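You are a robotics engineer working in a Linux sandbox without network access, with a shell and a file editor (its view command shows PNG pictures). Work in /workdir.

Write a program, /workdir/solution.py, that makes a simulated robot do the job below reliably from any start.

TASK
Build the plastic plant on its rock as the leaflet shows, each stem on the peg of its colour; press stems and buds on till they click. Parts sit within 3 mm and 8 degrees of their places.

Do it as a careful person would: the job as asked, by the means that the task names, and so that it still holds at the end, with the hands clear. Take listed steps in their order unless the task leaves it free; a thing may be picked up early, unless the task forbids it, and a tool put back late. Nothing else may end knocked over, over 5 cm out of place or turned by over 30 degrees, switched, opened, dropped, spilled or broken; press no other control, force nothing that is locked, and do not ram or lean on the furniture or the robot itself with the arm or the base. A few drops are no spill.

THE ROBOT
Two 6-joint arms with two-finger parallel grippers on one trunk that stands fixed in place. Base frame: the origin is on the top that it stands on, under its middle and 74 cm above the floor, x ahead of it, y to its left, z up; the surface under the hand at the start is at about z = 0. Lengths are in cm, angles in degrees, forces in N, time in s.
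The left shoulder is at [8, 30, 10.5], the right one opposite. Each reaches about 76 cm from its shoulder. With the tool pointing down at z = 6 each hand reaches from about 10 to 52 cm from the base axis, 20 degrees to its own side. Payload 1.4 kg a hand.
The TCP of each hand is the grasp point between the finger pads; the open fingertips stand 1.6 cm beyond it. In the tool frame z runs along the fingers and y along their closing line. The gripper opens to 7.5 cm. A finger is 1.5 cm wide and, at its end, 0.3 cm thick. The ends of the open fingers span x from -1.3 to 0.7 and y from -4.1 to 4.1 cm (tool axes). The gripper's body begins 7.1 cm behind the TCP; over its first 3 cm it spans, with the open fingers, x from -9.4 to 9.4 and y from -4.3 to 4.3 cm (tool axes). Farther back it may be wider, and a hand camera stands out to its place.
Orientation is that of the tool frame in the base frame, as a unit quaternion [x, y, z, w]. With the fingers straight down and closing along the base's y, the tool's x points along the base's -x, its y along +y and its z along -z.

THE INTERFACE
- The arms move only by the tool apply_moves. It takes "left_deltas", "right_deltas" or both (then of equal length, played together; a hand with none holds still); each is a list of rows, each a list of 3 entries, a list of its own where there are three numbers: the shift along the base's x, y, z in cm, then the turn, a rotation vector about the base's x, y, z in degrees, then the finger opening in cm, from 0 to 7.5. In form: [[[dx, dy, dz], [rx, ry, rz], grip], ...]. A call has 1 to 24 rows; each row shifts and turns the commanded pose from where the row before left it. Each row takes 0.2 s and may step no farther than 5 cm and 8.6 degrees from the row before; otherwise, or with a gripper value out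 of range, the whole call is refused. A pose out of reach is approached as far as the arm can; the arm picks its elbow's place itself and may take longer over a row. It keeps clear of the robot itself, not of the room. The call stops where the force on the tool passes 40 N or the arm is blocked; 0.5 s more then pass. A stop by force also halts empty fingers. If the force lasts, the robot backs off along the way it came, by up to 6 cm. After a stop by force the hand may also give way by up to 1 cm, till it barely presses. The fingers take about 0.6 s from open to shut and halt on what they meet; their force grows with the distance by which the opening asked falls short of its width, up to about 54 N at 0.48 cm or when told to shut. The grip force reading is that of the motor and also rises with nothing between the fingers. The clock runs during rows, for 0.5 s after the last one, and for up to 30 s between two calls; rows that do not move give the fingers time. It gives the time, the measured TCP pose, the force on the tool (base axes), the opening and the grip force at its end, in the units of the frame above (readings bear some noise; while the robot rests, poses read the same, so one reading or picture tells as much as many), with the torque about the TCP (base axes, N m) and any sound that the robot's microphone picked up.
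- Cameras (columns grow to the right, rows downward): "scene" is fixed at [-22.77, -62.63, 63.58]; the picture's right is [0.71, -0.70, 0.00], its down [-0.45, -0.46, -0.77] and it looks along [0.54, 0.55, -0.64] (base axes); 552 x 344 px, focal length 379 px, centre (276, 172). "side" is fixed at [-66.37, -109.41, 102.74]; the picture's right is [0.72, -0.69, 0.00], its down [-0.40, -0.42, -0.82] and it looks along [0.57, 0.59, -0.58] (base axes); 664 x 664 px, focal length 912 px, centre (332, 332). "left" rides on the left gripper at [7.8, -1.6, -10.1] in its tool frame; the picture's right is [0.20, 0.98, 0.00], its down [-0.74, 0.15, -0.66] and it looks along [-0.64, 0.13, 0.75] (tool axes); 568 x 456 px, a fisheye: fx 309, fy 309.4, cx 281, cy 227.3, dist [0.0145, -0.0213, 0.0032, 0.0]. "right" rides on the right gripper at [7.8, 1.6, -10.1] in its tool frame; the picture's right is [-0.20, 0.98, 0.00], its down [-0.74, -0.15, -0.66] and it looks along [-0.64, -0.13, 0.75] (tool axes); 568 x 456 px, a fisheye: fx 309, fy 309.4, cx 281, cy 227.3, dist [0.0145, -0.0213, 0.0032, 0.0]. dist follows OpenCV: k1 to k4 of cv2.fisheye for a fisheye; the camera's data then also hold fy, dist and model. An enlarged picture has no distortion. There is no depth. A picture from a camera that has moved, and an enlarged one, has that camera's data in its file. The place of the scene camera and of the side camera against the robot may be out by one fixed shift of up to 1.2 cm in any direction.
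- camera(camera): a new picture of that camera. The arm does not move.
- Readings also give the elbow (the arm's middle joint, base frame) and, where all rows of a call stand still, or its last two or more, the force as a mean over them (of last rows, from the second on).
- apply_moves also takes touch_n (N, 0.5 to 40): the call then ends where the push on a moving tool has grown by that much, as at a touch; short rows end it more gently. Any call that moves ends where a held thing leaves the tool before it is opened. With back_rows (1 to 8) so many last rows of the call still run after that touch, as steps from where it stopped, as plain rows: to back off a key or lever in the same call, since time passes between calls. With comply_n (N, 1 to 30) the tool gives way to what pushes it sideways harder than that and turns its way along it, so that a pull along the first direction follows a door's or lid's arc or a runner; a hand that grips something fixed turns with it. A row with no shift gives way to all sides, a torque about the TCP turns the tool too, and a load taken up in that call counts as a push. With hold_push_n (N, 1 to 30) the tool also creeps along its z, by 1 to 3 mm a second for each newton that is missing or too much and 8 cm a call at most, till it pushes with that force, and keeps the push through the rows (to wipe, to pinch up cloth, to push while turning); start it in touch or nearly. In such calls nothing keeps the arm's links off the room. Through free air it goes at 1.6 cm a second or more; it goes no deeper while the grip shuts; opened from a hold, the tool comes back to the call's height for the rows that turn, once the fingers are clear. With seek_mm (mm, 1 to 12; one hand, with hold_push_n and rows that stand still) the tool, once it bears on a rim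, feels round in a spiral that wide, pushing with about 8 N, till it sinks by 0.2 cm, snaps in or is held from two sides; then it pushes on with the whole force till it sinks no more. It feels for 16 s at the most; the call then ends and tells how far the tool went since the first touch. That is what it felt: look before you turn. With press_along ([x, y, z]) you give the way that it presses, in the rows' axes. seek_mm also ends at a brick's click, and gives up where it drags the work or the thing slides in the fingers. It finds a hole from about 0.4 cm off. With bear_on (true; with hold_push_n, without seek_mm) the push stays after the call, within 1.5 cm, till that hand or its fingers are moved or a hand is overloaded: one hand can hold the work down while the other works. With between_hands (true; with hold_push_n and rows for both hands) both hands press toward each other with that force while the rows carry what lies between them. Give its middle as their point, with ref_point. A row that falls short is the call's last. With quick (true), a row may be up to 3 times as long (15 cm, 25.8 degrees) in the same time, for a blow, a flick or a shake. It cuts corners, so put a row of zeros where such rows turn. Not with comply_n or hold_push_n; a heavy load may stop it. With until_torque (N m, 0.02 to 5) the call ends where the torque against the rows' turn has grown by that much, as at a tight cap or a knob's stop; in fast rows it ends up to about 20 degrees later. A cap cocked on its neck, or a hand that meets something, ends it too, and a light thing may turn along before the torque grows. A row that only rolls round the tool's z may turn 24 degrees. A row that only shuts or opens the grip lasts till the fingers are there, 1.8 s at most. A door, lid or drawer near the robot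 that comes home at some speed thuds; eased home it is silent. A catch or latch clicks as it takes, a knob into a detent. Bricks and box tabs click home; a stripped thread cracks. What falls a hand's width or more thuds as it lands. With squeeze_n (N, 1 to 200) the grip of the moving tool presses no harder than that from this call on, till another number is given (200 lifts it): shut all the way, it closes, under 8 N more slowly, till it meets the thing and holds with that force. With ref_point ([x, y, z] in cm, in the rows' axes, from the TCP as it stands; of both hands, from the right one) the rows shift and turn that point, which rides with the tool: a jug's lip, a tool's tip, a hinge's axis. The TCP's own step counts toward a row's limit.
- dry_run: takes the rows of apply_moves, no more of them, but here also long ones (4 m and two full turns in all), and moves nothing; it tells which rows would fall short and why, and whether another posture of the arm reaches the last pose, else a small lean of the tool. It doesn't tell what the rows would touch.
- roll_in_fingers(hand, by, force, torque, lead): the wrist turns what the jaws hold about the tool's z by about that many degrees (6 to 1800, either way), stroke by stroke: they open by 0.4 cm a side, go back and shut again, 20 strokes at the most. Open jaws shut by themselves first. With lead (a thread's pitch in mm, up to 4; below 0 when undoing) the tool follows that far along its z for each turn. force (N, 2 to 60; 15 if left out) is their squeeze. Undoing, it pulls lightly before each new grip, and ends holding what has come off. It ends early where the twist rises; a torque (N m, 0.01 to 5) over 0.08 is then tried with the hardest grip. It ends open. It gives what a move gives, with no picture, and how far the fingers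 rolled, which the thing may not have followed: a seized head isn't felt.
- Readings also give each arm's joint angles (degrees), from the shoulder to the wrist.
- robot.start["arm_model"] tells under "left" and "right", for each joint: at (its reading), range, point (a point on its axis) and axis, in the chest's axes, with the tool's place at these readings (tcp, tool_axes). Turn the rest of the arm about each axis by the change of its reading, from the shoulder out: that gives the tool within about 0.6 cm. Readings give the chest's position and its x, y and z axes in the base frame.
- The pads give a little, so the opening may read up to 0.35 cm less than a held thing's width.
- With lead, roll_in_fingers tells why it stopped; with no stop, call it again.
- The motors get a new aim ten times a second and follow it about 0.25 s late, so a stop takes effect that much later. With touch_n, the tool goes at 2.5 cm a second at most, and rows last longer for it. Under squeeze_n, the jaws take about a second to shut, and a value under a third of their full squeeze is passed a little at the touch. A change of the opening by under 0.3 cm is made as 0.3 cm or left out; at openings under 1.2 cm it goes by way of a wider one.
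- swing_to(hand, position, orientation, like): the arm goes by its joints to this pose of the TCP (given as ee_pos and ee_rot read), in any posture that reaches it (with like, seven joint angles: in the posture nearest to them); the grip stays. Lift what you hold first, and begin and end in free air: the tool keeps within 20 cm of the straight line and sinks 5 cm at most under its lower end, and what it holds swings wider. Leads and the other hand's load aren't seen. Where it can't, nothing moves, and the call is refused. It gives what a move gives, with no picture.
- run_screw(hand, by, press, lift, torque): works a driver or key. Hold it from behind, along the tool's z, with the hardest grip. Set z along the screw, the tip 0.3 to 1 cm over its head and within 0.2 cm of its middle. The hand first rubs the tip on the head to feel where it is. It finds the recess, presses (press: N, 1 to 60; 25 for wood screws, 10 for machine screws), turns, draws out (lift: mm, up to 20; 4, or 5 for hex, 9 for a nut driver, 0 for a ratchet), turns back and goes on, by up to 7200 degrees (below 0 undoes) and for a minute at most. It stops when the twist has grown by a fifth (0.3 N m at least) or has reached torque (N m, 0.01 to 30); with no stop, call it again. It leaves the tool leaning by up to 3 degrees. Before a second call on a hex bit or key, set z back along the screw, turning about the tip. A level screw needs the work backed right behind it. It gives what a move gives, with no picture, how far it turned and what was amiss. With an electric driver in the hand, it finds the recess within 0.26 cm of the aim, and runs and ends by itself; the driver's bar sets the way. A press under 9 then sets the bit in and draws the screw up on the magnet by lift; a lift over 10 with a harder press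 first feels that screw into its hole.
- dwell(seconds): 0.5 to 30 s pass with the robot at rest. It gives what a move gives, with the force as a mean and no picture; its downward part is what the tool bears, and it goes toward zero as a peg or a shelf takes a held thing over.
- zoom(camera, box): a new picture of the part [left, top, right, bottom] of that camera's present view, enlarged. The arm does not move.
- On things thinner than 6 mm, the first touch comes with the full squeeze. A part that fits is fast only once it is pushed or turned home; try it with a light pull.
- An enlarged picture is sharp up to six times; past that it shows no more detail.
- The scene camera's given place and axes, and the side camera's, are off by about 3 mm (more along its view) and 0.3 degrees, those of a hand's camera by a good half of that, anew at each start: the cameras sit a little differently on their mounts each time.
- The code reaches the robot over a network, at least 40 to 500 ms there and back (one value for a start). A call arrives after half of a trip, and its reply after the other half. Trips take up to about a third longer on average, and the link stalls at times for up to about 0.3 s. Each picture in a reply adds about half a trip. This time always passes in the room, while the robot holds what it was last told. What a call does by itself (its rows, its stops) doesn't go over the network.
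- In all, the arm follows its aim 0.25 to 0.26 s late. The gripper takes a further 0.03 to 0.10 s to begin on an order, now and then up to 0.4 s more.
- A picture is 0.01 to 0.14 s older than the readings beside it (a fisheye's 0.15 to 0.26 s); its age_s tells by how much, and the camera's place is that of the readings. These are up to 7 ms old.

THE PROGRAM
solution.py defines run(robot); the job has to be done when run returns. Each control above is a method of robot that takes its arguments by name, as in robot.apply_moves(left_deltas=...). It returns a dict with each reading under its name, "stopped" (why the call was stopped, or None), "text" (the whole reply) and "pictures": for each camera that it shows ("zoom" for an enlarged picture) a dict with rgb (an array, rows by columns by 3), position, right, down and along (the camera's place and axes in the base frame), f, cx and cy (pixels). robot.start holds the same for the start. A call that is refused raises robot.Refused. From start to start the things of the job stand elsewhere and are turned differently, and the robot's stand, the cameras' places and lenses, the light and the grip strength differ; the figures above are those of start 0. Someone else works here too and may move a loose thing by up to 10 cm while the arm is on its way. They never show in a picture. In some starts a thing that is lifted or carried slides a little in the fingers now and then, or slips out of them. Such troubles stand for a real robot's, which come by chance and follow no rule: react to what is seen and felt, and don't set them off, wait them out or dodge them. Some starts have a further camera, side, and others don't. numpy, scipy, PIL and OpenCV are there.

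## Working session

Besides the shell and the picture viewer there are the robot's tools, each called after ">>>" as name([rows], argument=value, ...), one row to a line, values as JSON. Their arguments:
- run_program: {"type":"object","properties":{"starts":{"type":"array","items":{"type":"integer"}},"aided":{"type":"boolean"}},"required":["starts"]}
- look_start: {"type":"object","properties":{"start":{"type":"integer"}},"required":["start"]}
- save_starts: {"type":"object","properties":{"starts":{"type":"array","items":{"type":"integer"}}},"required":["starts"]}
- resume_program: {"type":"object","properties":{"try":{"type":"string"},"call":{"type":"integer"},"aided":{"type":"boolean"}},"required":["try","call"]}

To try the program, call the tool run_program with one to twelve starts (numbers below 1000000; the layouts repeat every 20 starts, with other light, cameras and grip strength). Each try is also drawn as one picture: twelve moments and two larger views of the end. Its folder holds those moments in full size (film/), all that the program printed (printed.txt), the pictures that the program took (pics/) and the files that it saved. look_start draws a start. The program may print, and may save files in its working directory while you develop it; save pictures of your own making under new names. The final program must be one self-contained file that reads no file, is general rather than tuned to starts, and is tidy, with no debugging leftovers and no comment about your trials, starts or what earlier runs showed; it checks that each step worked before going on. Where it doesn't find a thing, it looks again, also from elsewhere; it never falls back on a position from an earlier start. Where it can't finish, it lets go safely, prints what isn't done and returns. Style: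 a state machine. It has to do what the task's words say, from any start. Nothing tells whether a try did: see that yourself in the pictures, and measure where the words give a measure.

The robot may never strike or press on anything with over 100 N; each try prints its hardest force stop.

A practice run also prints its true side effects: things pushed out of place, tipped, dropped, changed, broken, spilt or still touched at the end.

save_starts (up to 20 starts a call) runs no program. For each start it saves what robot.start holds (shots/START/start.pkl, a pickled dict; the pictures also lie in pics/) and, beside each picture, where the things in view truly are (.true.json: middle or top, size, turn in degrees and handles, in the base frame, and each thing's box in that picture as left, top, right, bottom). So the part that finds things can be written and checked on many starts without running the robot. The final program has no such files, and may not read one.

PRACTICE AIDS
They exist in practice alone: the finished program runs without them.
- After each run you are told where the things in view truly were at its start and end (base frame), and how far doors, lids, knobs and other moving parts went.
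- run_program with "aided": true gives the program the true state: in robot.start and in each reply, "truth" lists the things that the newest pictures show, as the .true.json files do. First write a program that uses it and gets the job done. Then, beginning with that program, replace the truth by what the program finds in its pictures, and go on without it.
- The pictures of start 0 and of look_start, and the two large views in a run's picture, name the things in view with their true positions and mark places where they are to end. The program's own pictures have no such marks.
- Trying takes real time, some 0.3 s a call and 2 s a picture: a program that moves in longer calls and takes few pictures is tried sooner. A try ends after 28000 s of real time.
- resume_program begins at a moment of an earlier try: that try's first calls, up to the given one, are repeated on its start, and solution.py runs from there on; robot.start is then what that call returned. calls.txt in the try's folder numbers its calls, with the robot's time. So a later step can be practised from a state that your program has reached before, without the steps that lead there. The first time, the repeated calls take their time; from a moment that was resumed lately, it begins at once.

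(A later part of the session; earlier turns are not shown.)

```bash
cd /workdir; ls; ls src dev; wc -l src/*.py; cat b.sh; cat src/a_head.py
```

```text
b.sh
dev
pics
runs
shots
solution.py
src
start0
tmp
dev:
a2.py
a3.py
a4.py
a5.py
a6.py
a7.py
a8.py
c1.py
c2.py
c3.py
c4.py
dbg.py
e1.py
e2.py
e3.py
e4.py
e5.py
e6.py
ed.py
f1.py
f2.py
f3.py
f4.py
f5.py
fake.py
fr.py
fv.py
h1.py
kin.py
lg.py
m2.py
m3.py
mont.py
mv.py
np1.py
np2.py
np3.py
np4.py
plot.py
s1.py
shapes.py
sp.py
st.py
sv.py
t1.py
t2.py
t3.py
t4.py
t5.py
t6.py
t_drop.py
t_swing.py
v0.py
v1.py
w1.py
x1.py
x2.py
x3.py
x4.py
xlib.py
zs.py

src:
a_head.py
b_vision.py
c_arm.py
d_plan.py
e_find.py
f_job.py
  211 src/a_head.py
  237 src/b_vision.py
  301 src/c_arm.py
  485 src/d_plan.py
  313 src/e_find.py
  425 src/f_job.py
 1972 total
#!/bin/bash
cd /workdir; cat src/a_head.py src/b_vision.py src/c_arm.py src/d_plan.py src/e_find.py "$@" dev/dbg.py > solution.py; python3 -c "import solution"
"""Builds the plastic plant on its rock.

One hand carries a part while the other one watches from the side. Outline models of the parts
are fitted to both hand cameras' pictures, and the part is steered until its hole is over its
peg or stem. Lengths are in cm, angles in degrees, forces in N.
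"""
import heapq
from collections import Counter
from dataclasses import dataclass
from enum import Enum, auto
from functools import lru_cache
from itertools import combinations, islice, product

import cv2
import numpy as np
from scipy.optimize import least_squares
from scipy.spatial import cKDTree
from scipy.spatial.transform import Rotation

# --------------------------------------------------------------------------------------------
# Geometry

UP = np.array([0.0, 0.0, 1.0])
norm = np.linalg.norm


def unit(v):
    return v / (norm(v, axis=-1, keepdims=True) + 1e-12)


def turn(axis, angle):
    """Rotation matrix about the base's x (0), y (1) or z (2)."""
    c, s = np.cos(np.radians(angle)), np.sin(np.radians(angle))
    i, j = (axis + 1) % 3, (axis + 2) % 3
    matrix = np.eye(3)
    matrix[i, i], matrix[i, j], matrix[j, i], matrix[j, j] = c, -s, s, c
    return matrix


def rotation(vector):
    return Rotation.from_rotvec(vector, degrees=True).as_matrix()


def rotation_vector(matrix):
    return Rotation.from_matrix(matrix).as_rotvec(degrees=True)


def angle_between(a, b):
    return np.degrees(np.arctan2(norm(np.cross(a, b)), a @ b))


def swing(a, b):
    """The shortest rotation that takes direction a to direction b."""
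    axis = np.cross(a, b)
    return rotation(unit(axis if norm(axis) > 1e-9 else np.roll(a, 1)) * angle_between(a, b))


def bearing(v):
    return np.degrees(np.arctan2(v[1], v[0]))


def wrap(angle, period=360.0):
    return (angle + period / 2) % period - period / 2


def leaning(yaw, pitch):
    """Tool orientation with the fingers tipped from straight down toward the bearing yaw."""
    return turn(2, yaw) @ turn(1, -pitch) @ np.diag([-1.0, 1.0, -1.0])


class Pose:
    def __init__(self, p, R=None):
        self.p = np.array(p, float)
        self.R = np.eye(3) if R is None else np.array(R, float)

    def __matmul__(self, other):
        if isinstance(other, Pose):
            return Pose(self.R @ other.p + self.p, self.R @ other.R)
        return np.asarray(other, float) @ self.R.T + self.p

    @property
    def axis(self):
        return self.R[:, 2]

    def inverse(self):
        return Pose(-self.R.T @ self.p, self.R.T)

    def shifted(self, by):
        return Pose(self.p + by, self.R)

    def turned(self, matrix, about=None):
        about = self.p if about is None else about
        return Pose(about + matrix @ (self.p - about), matrix @ self.R)

    @property
    def tilt(self):
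        return angle_between(self.axis, UP)

    def along(self, distance):
        return self.p + self.axis * distance


class Shape:
    """A union of convex pieces, each given by its corners."""

    def __init__(self, *pieces):
        self.pieces = pieces
        self.corners = np.concatenate(pieces)
        self.starts = np.cumsum([0] + [len(piece) for piece in pieces])

    def placed(self, pose):
        return Shape(*[pose @ piece for piece in self.pieces])


def lathe(*profile, sides=24):
    """Corners of a convex solid of revolution from (radius, height) pairs."""
    a = np.linspace(0, 2 * np.pi, sides, endpoint=False)
    return np.concatenate([np.c_[r * np.cos(a), r * np.sin(a), np.full(sides, z)]
                           for r, z in profile])


# --------------------------------------------------------------------------------------------
# The kit. Every part has its origin at the mouth of its hole and its z along the hole.

PLANT = {  # stem colour: its rings from the bottom up, and its bud
    "white": (("green", "red", "yellow"), "orange"),
    "black": (("green", "teal", "teal", "red", "yellow"), "purple"),
    "brown": (("green", "green", "teal", "teal", "red", "yellow"), "pink"),
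}
STEPS = [  # (stem, part) in the leaflet's order
    *((stem, stem) for stem in PLANT),
    *((stem, ring) for colour in ("green", "teal", "red", "yellow")
      for stem, (rings, _) in PLANT.items() for ring in rings if ring == colour),
    *((stem, bud) for stem, (_, bud) in PLANT.items())]
PEG_PLACES = {"white": 7.0, "black": -7.0, "brown": 0.0}  # along the rock
STAGGER = 25.0     # turn of each ring's leaves against those under it
HUB_HEIGHT = 1.8   # also that of a stem's socket
HOLE_DEPTH = 0.9
PEG_HEIGHT = 0.95
ROD_RADIUS = 0.2
LEAF_TIPS = 0.78   # their height on the hub
ROCK_TOP = 1.9
TRAY_FLOOR = 0.4
STEM_LENGTH = {stem: HUB_HEIGHT * (1 + len(rings)) + HOLE_DEPTH for stem, (rings, _) in PLANT.items()}
HUES = {"green": (122, 24), "teal": (170, 20), "red": (2, 14), "yellow": (47, 14),
        "purple": (265, 25), "pink": (334, 15), "orange": (24, 12), "brown": (18, 13)}


def blade(length, width):
    """Flat outline of a leaf that points along x."""
    steps = ((0.0, 0.25), (0.32, 0.8), (0.62, 1.0), (0.86, 0.6), (1.0, 0.07))
    return np.array([[t * length, side * w * width / 2] for t, w in steps for side in (1, -1)])


def ring_shape(count, slope, blades):
    hub = lathe((0.59, 0), (0.635, 0.05), (0.635, HUB_HEIGHT - 0.05), (0.59, HUB_HEIGHT))
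    leaves = [np.array([[x + 0.55, y, 0.15 + slope * x + face]
                        for x, y in flat for face in (-0.012, 0.012)]) for flat in blades]
    return Shape(hub, *[leaf @ turn(2, 360 / count * i).T for i in range(count) for leaf in leaves])


def frond():
    blades = [blade(2.33, 0.22)]
    for i, length in enumerate((0.6, 0.74, 0.8, 0.78, 0.69, 0.52)):
        for side in (1, -1):
            blades.append(blade(length, 0.18) @ turn(2, side * 65)[:2, :2].T + [0.53 + 0.278 * i, 0])
    return blades


def rod_piece(bottom, top):
    return lathe((ROD_RADIUS, bottom), (ROD_RADIUS, top - 0.06), (0.14, top), sides=16)


SOCKET = lathe((0.7, 0), (0.7, HUB_HEIGHT))
DISC = lathe((1.35, -0.02), (1.35, 0), sides=40)
PEG = Shape(DISC, lathe((0.3, 0), (0.3, PEG_HEIGHT - 0.11), (0.2, PEG_HEIGHT)))
BUD = Shape(lathe((0.62, 0), (0.62, 1.3)),
            lathe((0.68, 1.27), (0.85, 1.49), (0.95, 1.95), (0.79, 2.52), (0.38, 3.02)))


@dataclass(eq=False)
class Kind:
    form: str
    colour: str
    shape: Shape
    radius: float       # of the whole part
    height: float
    grip_height: float  # where the fingers take it
    grip_width: float
    period: float = 0.0  # turn after which it looks the same; 0 for round parts

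    @property
    def opening(self):
        return max(2.6, self.grip_width + 1.3)


def ring_kind(colour, count, slope, blades):
    shape = ring_shape(count, slope, blades)
    return Kind("ring", colour, shape, shape.corners[:, 0].max(), HUB_HEIGHT, 1.6, 1.27, 360 / count)


KINDS = {kind.colour: kind for kind in (
    ring_kind("green", 6, 0.245, [blade(2.52, 1.34)]),
    ring_kind("teal", 6, 0.26, frond()),
    ring_kind("red", 7, 0.32, [blade(1.92, 0.82)]),
    ring_kind("yellow", 8, 0.41, [blade(1.55, 0.54)]),
    *(Kind("bud", bud, BUD, 1.0, 3.05, 1.95, 1.85) for _, bud in PLANT.values()),
    *(Kind("stem", colour, Shape(SOCKET, rod_piece(HUB_HEIGHT, length)), 0.7, length,
           max(3.6, length - 6.0), 2 * ROD_RADIUS) for colour, length in STEM_LENGTH.items()))}
DISCS = {stem: Kind("disc", stem, Shape(DISC), 1.35, 0, 0, 0) for stem in PLANT}  # under the pegs
```

```bash
cd /workdir; cat src/d_plan.py
```

```text
# --------------------------------------------------------------------------------------------
# What stands where, and ways between it

FIXED_POSTS = [(0, 0, 6, 70), (6, 30, 4.5, 13), (6, -30, 4.5, 13)]  # trunk and arm bases
CLUTTER_HEIGHT = 8.0   # of whatever stands beside the work
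LEAFLET_SLOPE = 0.45
PARKED = (0, 20, 22, 30)
TRAVEL_GAP, WORK_GAP = 2.0, 0.7
ARM_GAP = 2.0          # kept between the arms, beyond those
FINGER_GAP = 0.7       # kept between the hands where both hold one part
HOVER = 1.5
OFFER_PLACES = np.array([[x, y, 27.0] for x in (30, 24) for y in (0, 7, -7)])  # for a hand-over
# From the most careful to the boldest: how far beside the work a low hand may go, the room kept
# for a part that sits askew in the fingers, how far the hand may reach in among leaves and rock.
LEEWAYS = [(6.5, 0.5, 0), (6.5, 0, 0), (20, 0.5, 0), (20, 0, 0), (20, 0, 1.2)]


@dataclass(eq=False)
class Part:
    kind: Kind
    pose: Pose

    @property
    def middle(self):
        return self.pose.along(self.kind.height / 2)

    @property
    def standing(self):
        return self.pose.tilt < (70 if self.kind.form == "ring" else 45)

    @property
    def upturned(self):
        """Such a ring can only be taken by the tips of its leaves."""
        return self.kind.form == "ring" and self.pose.tilt > 125

    @property
    def grip_width(self):
        return 2 * self.kind.radius if self.upturned else self.kind.grip_width

    @property
    def opening(self):
        return self.grip_width + 1.3 if self.upturned else self.kind.opening

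    def posts(self, brush):
        """Upright cylinders (x, y, radius, top) that enclose the part, but for its leaves' ends."""
        lean, radius = norm(self.pose.axis[:2]), self.kind.radius
        ends = np.linspace(self.kind.height, 0, int(self.kind.height * lean) + 2)
        posts = [(x, y, radius, z + radius * lean) for x, y, z in map(self.pose.along, ends)]
        if brush and self.kind.form == "ring":
            return [(x, y, r, z) for post in posts for x, y, _, top in [post]
                    for r, z in ((1.0, top), (radius - brush / 2, top - brush))]
        return posts


class Scene:
    """What is known of the table."""

    def __init__(self):
        self.loose = []
        self.vacant = []    # flat places that rings were taken from
        self.rock = None    # at the middle peg's foot, x toward the white peg
        self.built = {stem: [] for stem in PLANT}
        self.threaded = None  # a part that is on its stem or peg, but not yet known to be home
        self.bounds = None  # of the work: its back, right and left
        self.verge, _, self.brush = LEEWAYS[0]

    def enclose(self):
        """Widens the bounds of the work to hold the rock and all loose parts."""
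        places = np.array([self.rock @ [x, 0, 0] for x in (-9, 9)] + [part.middle for part in self.loose])
        back, right, left = self.bounds or (0, np.inf, -np.inf)
        self.bounds = (max(back, places[:, 0].max() + 3.5), min(right, places[:, 1].min()),
                       max(left, places[:, 1].max()))

    def free_places(self):
        """Flat places to put a part down: where rings lay, and in front of the rock."""
        return self.vacant + [np.array([self.rock.p[0] - 15, y, 0.0]) for y in (-9, 0, 9)]

    def seat(self, stem, level):
        """Where the part belongs that has so many parts under it."""
        return self.rock @ Pose([PEG_PLACES[stem], 0, HUB_HEIGHT * level], turn(2, STAGGER * (level - 1)))

    def due(self, stem, kind):
        """The next part, in its place."""
        return Part(kind, self.seat(stem, len(self.built[stem])))

    def spike(self, stem):
        """The tip that the next part goes on, and the shape that shows under it."""
        level = len(self.built[stem])
        length = STEM_LENGTH[stem] - HUB_HEIGHT * level if level else PEG_HEIGHT
        shape = Shape(rod_piece(0, length)) if level else PEG
        return self.seat(stem, level).shifted(UP * length), shape.placed(Pose(-UP * length))

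    def fitted(self, stems=PLANT):
        return [Part(kind, self.seat(stem, level))
                for stem in stems for level, kind in enumerate(self.built[stem])]

    def posts(self, but=None):
        """Upright cylinders round everything but one loose part or one stem of the plant."""
        parts = self.loose + [self.threaded] * (self.threaded is not None and but not in PLANT)
        parts = [part for part in parts if part is not but]
        parts += self.fitted([stem for stem in PLANT if stem != but])
        posts = FIXED_POSTS + [post for part in parts for post in part.posts(self.brush)]
        if self.rock:
            posts += [(*(self.rock @ [x, 0, 0])[:2], 4.5 - self.brush, ROCK_TOP - self.brush / 2)
                      for x in (-7, -3.5, 0, 3.5, 7)]
        return np.array(posts, float)

    def gaps(self, points, posts):
        """How far each point is from the posts, the leaflet and whatever is beside the work."""
        x, y, z = points.T
        across = np.hypot(x[:, None] - posts[:, 0], y[:, None] - posts[:, 1]) - posts[:, 2]
        gaps = np.maximum(across, z[:, None] - posts[:, 3]).min(1)
        if self.bounds is None:
            return np.minimum(gaps, np.maximum(z - max(STEM_LENGTH.values()) - 1, 24 - x))
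        back, right, left = self.bounds
        beside = np.maximum(np.minimum(y - right, left - y) + self.verge, z - CLUTTER_HEIGHT)
        return np.minimum.reduce([gaps, beside, back + LEAFLET_SLOPE * z - x, z + 0.3])


def block(low, high, step):
    """Points on the faces of a box."""
    grid = np.stack(np.meshgrid(*[np.linspace(a, b, int((b - a) / step) + 2)
                                  for a, b in zip(low, high)]), -1).reshape(-1, 3)
    return grid[((grid == low) | (grid == high)).any(1)]


def backward(tool):
    """The level direction in which the fingers come off an upright rod."""
    return unit(np.cross(UP, tool.R[:, 1]))


def fingers(width):
    """The fingers in the tool's frame."""
    tip = [(0.72, 1.62, 0.32), (-0.58, 1.62, 0.32), (-4.5, -2.8, 1.3), (0.72, -2.8, 1.3)]
    root = tip[2:] + [(-9.4, -5.3, 2.5), (-9.4, -6.0, 2.5), (0.72, -6.0, 2.5)]
    return Shape(*[np.array([[x, side * (width / 2 + thickness * face), z]
                             for x, z, thickness in outline for face in (0, 1)])
                   for side in (1, -1) for outline in (tip, root)])


FINGERTIPS = np.array([[0.72, 0, 1.62], [-0.58, 0, 1.62]])


def palm(width):
    half = max(4.6, width / 2 + 3.2)
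    return np.array([-9.9, -half, -10]), np.array([1.5, half, -6])


@lru_cache
def hand_spheres(sign, width):
    """Spheres (x, y, z, radius) in the tool's frame that stand for the hand."""
    edges = [np.linspace(piece[i], piece[i - 2], 6) for piece in fingers(width).pieces
             for i in range(len(piece))]
    camera = block([6.3, 1.6 * sign - 2, -13], [9.6, 1.6 * sign + 2, -8.3], 2.0)
    groups = ((np.concatenate(edges), 0.0), (block(*palm(width), 2.0), 0.6), (camera, 0.6),
              (np.linspace([6, 0, -12], [0, 0, -14], 4), 1.5),
              (np.linspace([-4.4, 0, -12], [-4.4, 0, -20], 3), 4.0))
    return np.concatenate([np.c_[points, np.full(len(points), radius)] for points, radius in groups])


@dataclass
class Plan:
    arm: Arm
    part: Part
    tool: Pose            # the grasp
    cost: float
    spot: Pose = None     # where the part is first put down, if it cannot go straight to its stem
    passed: bool = False  # whether it first goes to the other hand

    @property
    def load(self):
        return Part(self.part.kind, self.tool.inverse() @ self.part.pose)

    def follow(self, pose):
        """Moves the grasp along to where the part is now seen."""
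        before, self.part.pose = self.part.pose, pose
        matrix = swing(before.axis, pose.axis)
        if self.part.upturned:
            spin = wrap(bearing(pose.R.T @ matrix @ before.R[:, 0]), self.part.kind.period)
            matrix = rotation(-spin * pose.axis) @ matrix
        self.tool = self.tool.turned(matrix, before.p).shifted(pose.p - before.p)


class Planner:
    """Checks postures against the scene and finds routes. A load is a Part in the tool's frame."""

    def __init__(self, rig, scene):
        self.rig, self.scene = rig, scene
        self.spare = 0.0  # room that a plan keeps for a part that sits askew in the fingers

    @staticmethod
    def body(arm, q, width, load=None):
        """Centres and radii of spheres for the hand, its load and the links; and the hand's count."""
        tool, places, _ = arm.chain(q)
        hand = hand_spheres(arm.sign, round(width))
        points, radii = hand[:, :3], hand[:, 3]
        if load:
            corners = load.pose @ load.kind.shape.corners[::len(load.kind.shape.corners) // 40]
            points, radii = np.r_[points, corners], np.r_[radii, np.zeros(len(corners))]
        links = np.concatenate([np.linspace(places[i + 1], places[i], 6, endpoint=False) for i in (1, 2, 3)])
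        return np.r_[tool @ points, np.delete(links, [4, 5], 0)], np.r_[radii, np.full(16, 4.0)], len(hand)

    def gauge(self, arm, width, load=None, but=None, other=None):
        """A function that tells how much room the arm has at given joint angles.

        other: the other arm's (joint angles, finger opening, load), if not as it is now.
        """
        second = self.rig.other(arm)
        centres, sizes, _ = self.body(second, *(other or (second.joints, second.width)))
        tree, posts = cKDTree(centres), self.scene.posts(but)

        def room(q):
            points, radii, count = self.body(arm, q, width, load)
            distance, nearest = tree.query(points, distance_upper_bound=14)
            apart = distance - np.r_[sizes, 0][nearest] - ARM_GAP
            upper_arm = np.linspace(*arm.chain(q)[1][1:3], 10)
            own = norm(points[:count, None] - upper_arm, axis=-1).min() - 4.5
            return min((np.minimum(self.scene.gaps(points, posts), apart) - radii).min(), own)
        return room

    def route(self, arm, goal, load=None, narrow=0.0):
        """Joint angles to pass on a clear way to the goal, or None.

        So far from its ends (narrow) the way may stay as tight as it is there.
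        """
        room = self.gauge(arm, arm.opening, load)
        nodes = [arm.joints, goal]
        ends = [(arm.forward(q).p, min(room(q), TRAVEL_GAP) - 0.4) for q in nodes]
        for q in nodes[:2]:
            nodes += [arm.raised(q, height) for height in (4, 9, 16)]
            nodes += [arm.posture(q[0], *place) for place in (PARKED[1:], (30, 30, 50))]
            nodes += [arm.solve(arm.forward(q).shifted(backward(arm.forward(q)) * 7 + UP * 3))]
        nodes = [q for i, q in enumerate(nodes) 
                 if i < 2 or (q is not None and (q > JOINT_LIMITS[:, 0] + 3).all())]
        places = [arm.forward(q).p for q in nodes]

        def length(i, j):
            return norm(places[i] - places[j]) + 0.15 * abs(nodes[i] - nodes[j]).sum() + 2

        def clear(i, j):
            for q in np.linspace(nodes[i], nodes[j], int(length(i, j) / 1.5) + 2):
                p = arm.forward(q).p
                if room(q) < min(TRAVEL_GAP, *(gap + 0.15 * max(0, norm(p - end) - narrow)
                                               for end, gap in ends)):
                    return False
            return True

        queue, reached = [(0.0, 0.0, [0])], set()
        while queue:
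            _, cost, path = heapq.heappop(queue)
            if path[-1] in reached or (len(path) > 1 and not clear(*path[-2:])):
                continue
            if path[-1] == 1:
                return [nodes[i] for i in path[1:]]
            reached.add(path[-1])
            for i in set(range(len(nodes))) - reached:
                further = cost + length(path[-1], i)
                heapq.heappush(queue, (further + (i != 1) * length(i, 1), further, path + [i]))
        return None

    def go(self, arm, goal, load=None):
        path = None if goal is None else self.route(arm, goal, load) or self.route(arm, goal, load, 14.0)
        if path is None:
            raise NoWay("there is no clear way for the %s arm" % arm.side)
        self.rig.move(arm, path)
        self.rig.settle(arm)
        if abs(arm.joints - goal).max() > 1.5:
            self.rig.move(arm, [goal])

    def park(self, arm, load=None):
        goal = arm.posture(*PARKED)
        if abs(goal - arm.joints).max() > 5:
            self.go(arm, goal, load)

    def parked(self, arm):
        return arm.posture(*PARKED), 7.5

    def fits(self, arm, tool, width, load=None, but=None, spare=0.0):
        """Joint angles for a pose that is in reach and clear while the other arm is parked."""
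        q, other = arm.solve(tool, 3 + 12 * spare), self.parked(self.rig.other(arm))
        if q is not None and self.gauge(arm, width, load, but, other)(q) > WORK_GAP + spare:
            return q
        return None

    def stand_off(self, arm, tool, width):
        """Joint angles from which a straight way leads to a grasp, clear of the part."""
        room = self.gauge(arm, width, other=self.parked(self.rig.other(arm)))
        for distance, height in ((0, 3.5), (0, 5), (3, 3.5), (6, 2.5), (8, 2.5), (3, 9)):
            q = arm.solve(tool.shifted(backward(tool) * distance + UP * height))
            if q is not None and room(q) > 1.0:
                return q
        return None

    def placings(self, arm, load, stem, liking=0.0):
        """(turn from the arm's own plane, tool pose) that put the load's mouth on the stem's tip."""
        tip, period = self.scene.spike(stem)[0], load.kind.period or 12.0
        tool = tip @ load.pose.inverse()
        askew = wrap(bearing(tool.R[:, 1]) - 90 - bearing(tip.p - arm.base))
        turns = sorted(wrap(askew, period) + period * np.arange(-3, 4), key=lambda a: abs(a - liking))
        return [(angle, tool.turned(turn(2, angle - askew), tip.p)) for angle in turns]

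    def placing(self, arm, load, stem, askew=45.0, spare=0.0, variant=0):
        """Joint angles to hover over the stem's tip with and those for the watching arm, or None.

        Each variant favours other lines of sight.
        """
        width = load.kind.grip_width
        for angle, tool in self.placings(arm, load, stem, (0, 0, 20, -20)[variant % 4]):
            q = self.fits(arm, tool.shifted(UP * HOVER), width, load, stem, spare) if abs(angle) < askew else None
            lens = Lens(arm.picture, tool.shifted(UP * HOVER) @ arm.mount)
            if (q is not None and arm.solve(tool.shifted(UP * (HOVER + 1.5)), 1 + 12 * spare) is not None
                    and lens.shows(lens.project(tool @ load.pose.p - UP), 20 * spare)
                    and self.fits(arm, tool.shifted(-UP * 1.2), width + 1.5, but=stem, spare=min(spare, 0)) is not None):
                watch = self.watch(self.rig.other(arm), stem, q, load, spare, variant)
                if watch is not None:
                    return q, watch
        return None

    def watch(self, eye, stem, carrier_q, load, spare, variant):
        """Joint angles from which the free hand's camera sees the stem's tip across the other's view."""
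        carrier, tip = self.rig.other(eye), self.scene.spike(stem)[0].p
        rooms = [self.gauge(eye, 7.5, other=(carrier.raised(carrier_q, height), load.kind.opening, load))
                 for height in (0, 5, 10)]
        posts = self.scene.posts(stem)
        facing = bearing(carrier.forward(carrier_q).R[:, 1]) - 90
        slopes = (30, 26, 34, 22) if load.kind.period else (15, 20, 10, 26)  # leaves glare when seen flat
        liking = (0, 30, -30)[variant % 3]
        options = [((rank + variant) % 4 + abs(distance - 24) / 3 + abs(aside - liking) / 15, slope, distance, aside)
                   for (rank, slope), distance, aside in product(enumerate(slopes), (24, 27, 30, 33), range(-45, 46, 15))]
        for _, slope, distance, aside in sorted(options):
            yaw = bearing(tip - eye.base) + aside
            camera = tip - turn(2, yaw) @ turn(1, slope) @ [distance, 0, 0]
            R = leaning(yaw, 74 - slope)
            q = eye.solve(Pose(camera - R @ eye.mount.p, R))
            if (q is None or camera[2] < 9.5 or abs(abs(wrap(yaw - facing)) - 90) > 38 - 10 * spare
                    or any(room(q) < TRAVEL_GAP + spare for room in rooms)):
                continue
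            sight = np.linspace(camera, tip, 25)[:-2]
            if (self.scene.gaps(sight, posts).min() > 0.8
                    and self.beside(sight, carrier, carrier_q, load.kind.opening) > 0.7 + spare / 2):
                return q
        return None

    def beside(self, sight, arm, q, width, load=None):
        """How far an arm stays from the points of a line of sight."""
        centres, radii, _ = self.body(arm, q, width, load)
        return (norm(sight[:, None] - centres, axis=-1) - radii).min()

    def hinders(self, arm, load, watch, stem):
        """Whether the arm, where it is, keeps the other one from its post or from seeing the tip."""
        eye = self.rig.other(arm)
        sight = np.linspace(eye.forward(watch) @ eye.mount.p, self.scene.spike(stem)[0].p, 25)
        return (self.gauge(eye, 7.5, other=(arm.joints, arm.width, load))(watch) < TRAVEL_GAP + 1
                or self.beside(sight, arm, arm.joints, arm.width, load) < 3.0 or self.route(eye, watch) is None)

    @staticmethod
    def ways(part, radial):
        """Ways to take a part from the bearing radial: (cost, the tool's orientation,
        the point on the part's axis that the fingers meet, how far beyond the TCP it is)."""
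        kind, pose = part.kind, part.pose
        onto = swing(UP, pose.axis)
        if part.standing:
            return [(abs(pitch - 22) / 5 + abs(aside) / 40, onto @ leaning(radial + aside, pitch),
                     kind.grip_height, 1.0 if kind.period else 0.6)
                    for pitch in (22, 30, 38, 12, 0, -15, -25, -32) for aside in range(-108, 109, 6)]
        if part.upturned:
            onto = swing(-UP, pose.axis)
            headings = bearing(onto.T @ pose.R[:, 0]) + 90 + np.arange(0, 360, kind.period)
            return [(abs(pitch - 20) / 10 + abs(wrap(heading - radial)) / 40,
                     onto @ leaning(heading, pitch), LEAF_TIPS, 1.1)
                    for pitch in (20, 30, 10, 0, -15) for heading in {*headings % 360, *(headings + 180) % 360}]
        heights = [kind.grip_height] if kind.form != "stem" else [2.9, 4.4, kind.height - 1.5]
        return [(abs(pitch) / 20 + 5 * (pitch < 0),
                 onto @ leaning(bearing(pose.axis) + 180 * (pitch < 0), abs(pitch)), height, 1.2)
                for pitch in (58, 68, 78, 88, 100, 115, 130, -65, -85, -100, -115) for height in heights]

    def grasps(self, part, arms=None):
        """Plans to take a part, the handiest first."""
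        floor = max(0.0, (part.pose @ part.kind.shape.corners)[:, 2].min())
        plans = []
        for arm in arms or self.rig.arms:
            way = (part.pose.p - arm.base)[:2]
            for cost, R, height, depth in self.ways(part, bearing(way)):
                tool = Pose(part.pose.along(height) - R @ [0.05, 0, depth], R)
                tool = tool.shifted(UP * max(0, floor + 0.45 - (tool @ FINGERTIPS)[:, 2].min()))
                if arm.solve(tool) is not None:
                    plans.append(Plan(arm, part, tool, cost + abs(norm(way) - 32) / 10))
        return sorted(plans, key=lambda plan: plan.cost)

    def can_take(self, arm, part, tool):
        return (self.fits(arm, tool, part.opening, but=part) is not None
                and arm.solve(tool.shifted(UP * 3)) is not None
                and self.stand_off(arm, tool, part.opening) is not None)

    def takes(self, part):
        """Those of the grasps that are clear."""
        return (plan for plan in self.grasps(part) if self.can_take(plan.arm, part, plan.tool))

    def direct(self, parts, stem):
        """The best plan that takes one of these parts straight to the stem, or None."""
        def cost(plan):
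            askew = abs(self.placings(plan.arm, plan.load, stem)[0][0]) if plan.part.kind.period else 0
            return plan.cost + askew / 15 + norm((self.scene.spike(stem)[0].p - plan.arm.base)[:2]) / 10

        for plan in sorted((plan for part in parts if not part.upturned for plan in self.grasps(part)), key=cost):
            if (self.can_take(plan.arm, plan.part, plan.tool)
                    and self.placing(plan.arm, plan.load, stem, 25.0, self.spare)):
                return plan
        return None

    def set_downs(self, arm, part, load):
        """Poses in which the arm can put a part down, standing or lying as before, the nearest first."""
        kind, posts = part.kind, self.scene.posts(part)
        axis = UP if part.standing else -UP if part.upturned else unit(part.pose.axis * [1, 1, 0])
        level = part.pose.turned(swing(part.pose.axis, axis), part.middle)
        foot = np.r_[part.middle[:2], (level @ kind.shape.corners)[:, 2].min()]
        places = sorted(self.scene.free_places(), key=lambda place: norm(place - foot)) + [foot]
        for place, angle in product(places, (0, 30, -30, 60, -60, 90, -90, 120, -120, 150, -150)):
            pose = level.turned(turn(2, angle), part.middle).shifted(place - foot)
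            spine = np.linspace(pose.p, pose.along(kind.height), 8)
            room = self.scene.gaps(np.c_[spine[:, :2], np.full(8, 1.4)], posts).min()
            if room > min(kind.radius + 0.7, 1.5) and self.can_take(arm, part, pose @ load.pose.inverse()):
                yield pose

    def by_table(self, parts, stem):
        """A plan that first puts one of these parts where it can be taken properly, or None."""
        for part in (part for part in parts if part.standing or part.kind.form == "bud"):
            for plan in islice(self.takes(part), 3):
                for plan.spot in self.set_downs(plan.arm, part, plan.load):
                    if self.direct([Part(part.kind, plan.spot)], stem):
                        return plan
        return None

    def by_hands(self, parts, stem):
        """A plan that passes one of these parts, which is not upright, to the other hand; or None."""
        for part in (part for part in parts if not part.standing):
            for plan in islice(self.takes(part), 8):
                if self.hand_over(plan.arm, plan.load, part.grip_width, stem):
                    plan.passed = True
                    return plan
        return None

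    def hand_over(self, giver, load, width, stem):
        """Joint angles at which one hand holds its load upright for the other to take,
        those from which the other comes, and its plan; or None."""
        taker, opening = self.rig.other(giver), load.kind.opening
        offers = [Pose(place, leaning(bearing(place - giver.base), pitch) @ turn(2, roll))
                  for place in OFFER_PLACES for pitch in range(60, 131, 10) for roll in (0, 50, -50, 100, -100)]
        for tool in sorted(offers, key=lambda tool: (tool @ load.pose).tilt // 15):
            part, offer = Part(load.kind, tool @ load.pose), self.fits(giver, tool, width, load, spare=0.5)
            if offer is None or not part.standing:
                continue
            room = self.gauge(taker, opening, other=(offer, width))
            for plan in self.grasps(part, [taker])[:120:3]:
                grasp, above = taker.solve(plan.tool, 8.0), taker.solve(plan.tool.shifted(UP * 4.5), 6.0)
                if (grasp is not None and above is not None and room(grasp) > FINGER_GAP - ARM_GAP
                        and room(above) > 0):
                    return offer, above, plan
        return None

    def plan(self, parts, stem):
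        for self.scene.verge, self.spare, self.scene.brush in LEEWAYS:
            plan = self.direct(parts, stem) or self.by_table(parts, stem) or self.by_hands(parts, stem)
            if plan:
                return plan
        raise NoWay("no hand can take the part")

    def regrip(self, part):
        """A plan to take hold of a part that sits on its stem, to press it home."""
        for plan in self.takes(part):
            return plan
        raise NoWay("no hand can press the part")

    def slide(self, arm, load, stem, most):
        """How far, up to most, the hand can take a ring down its stem."""
        room = self.gauge(arm, load.kind.opening, but=stem)
        depth = 0.0
        for trial in np.linspace(0, max(0, most), 6)[1:]:
            q = arm.solve(arm.tool.shifted(-UP * trial))
            if q is None or room(q) < 1.2:
                break
            depth = trial
        return depth
```

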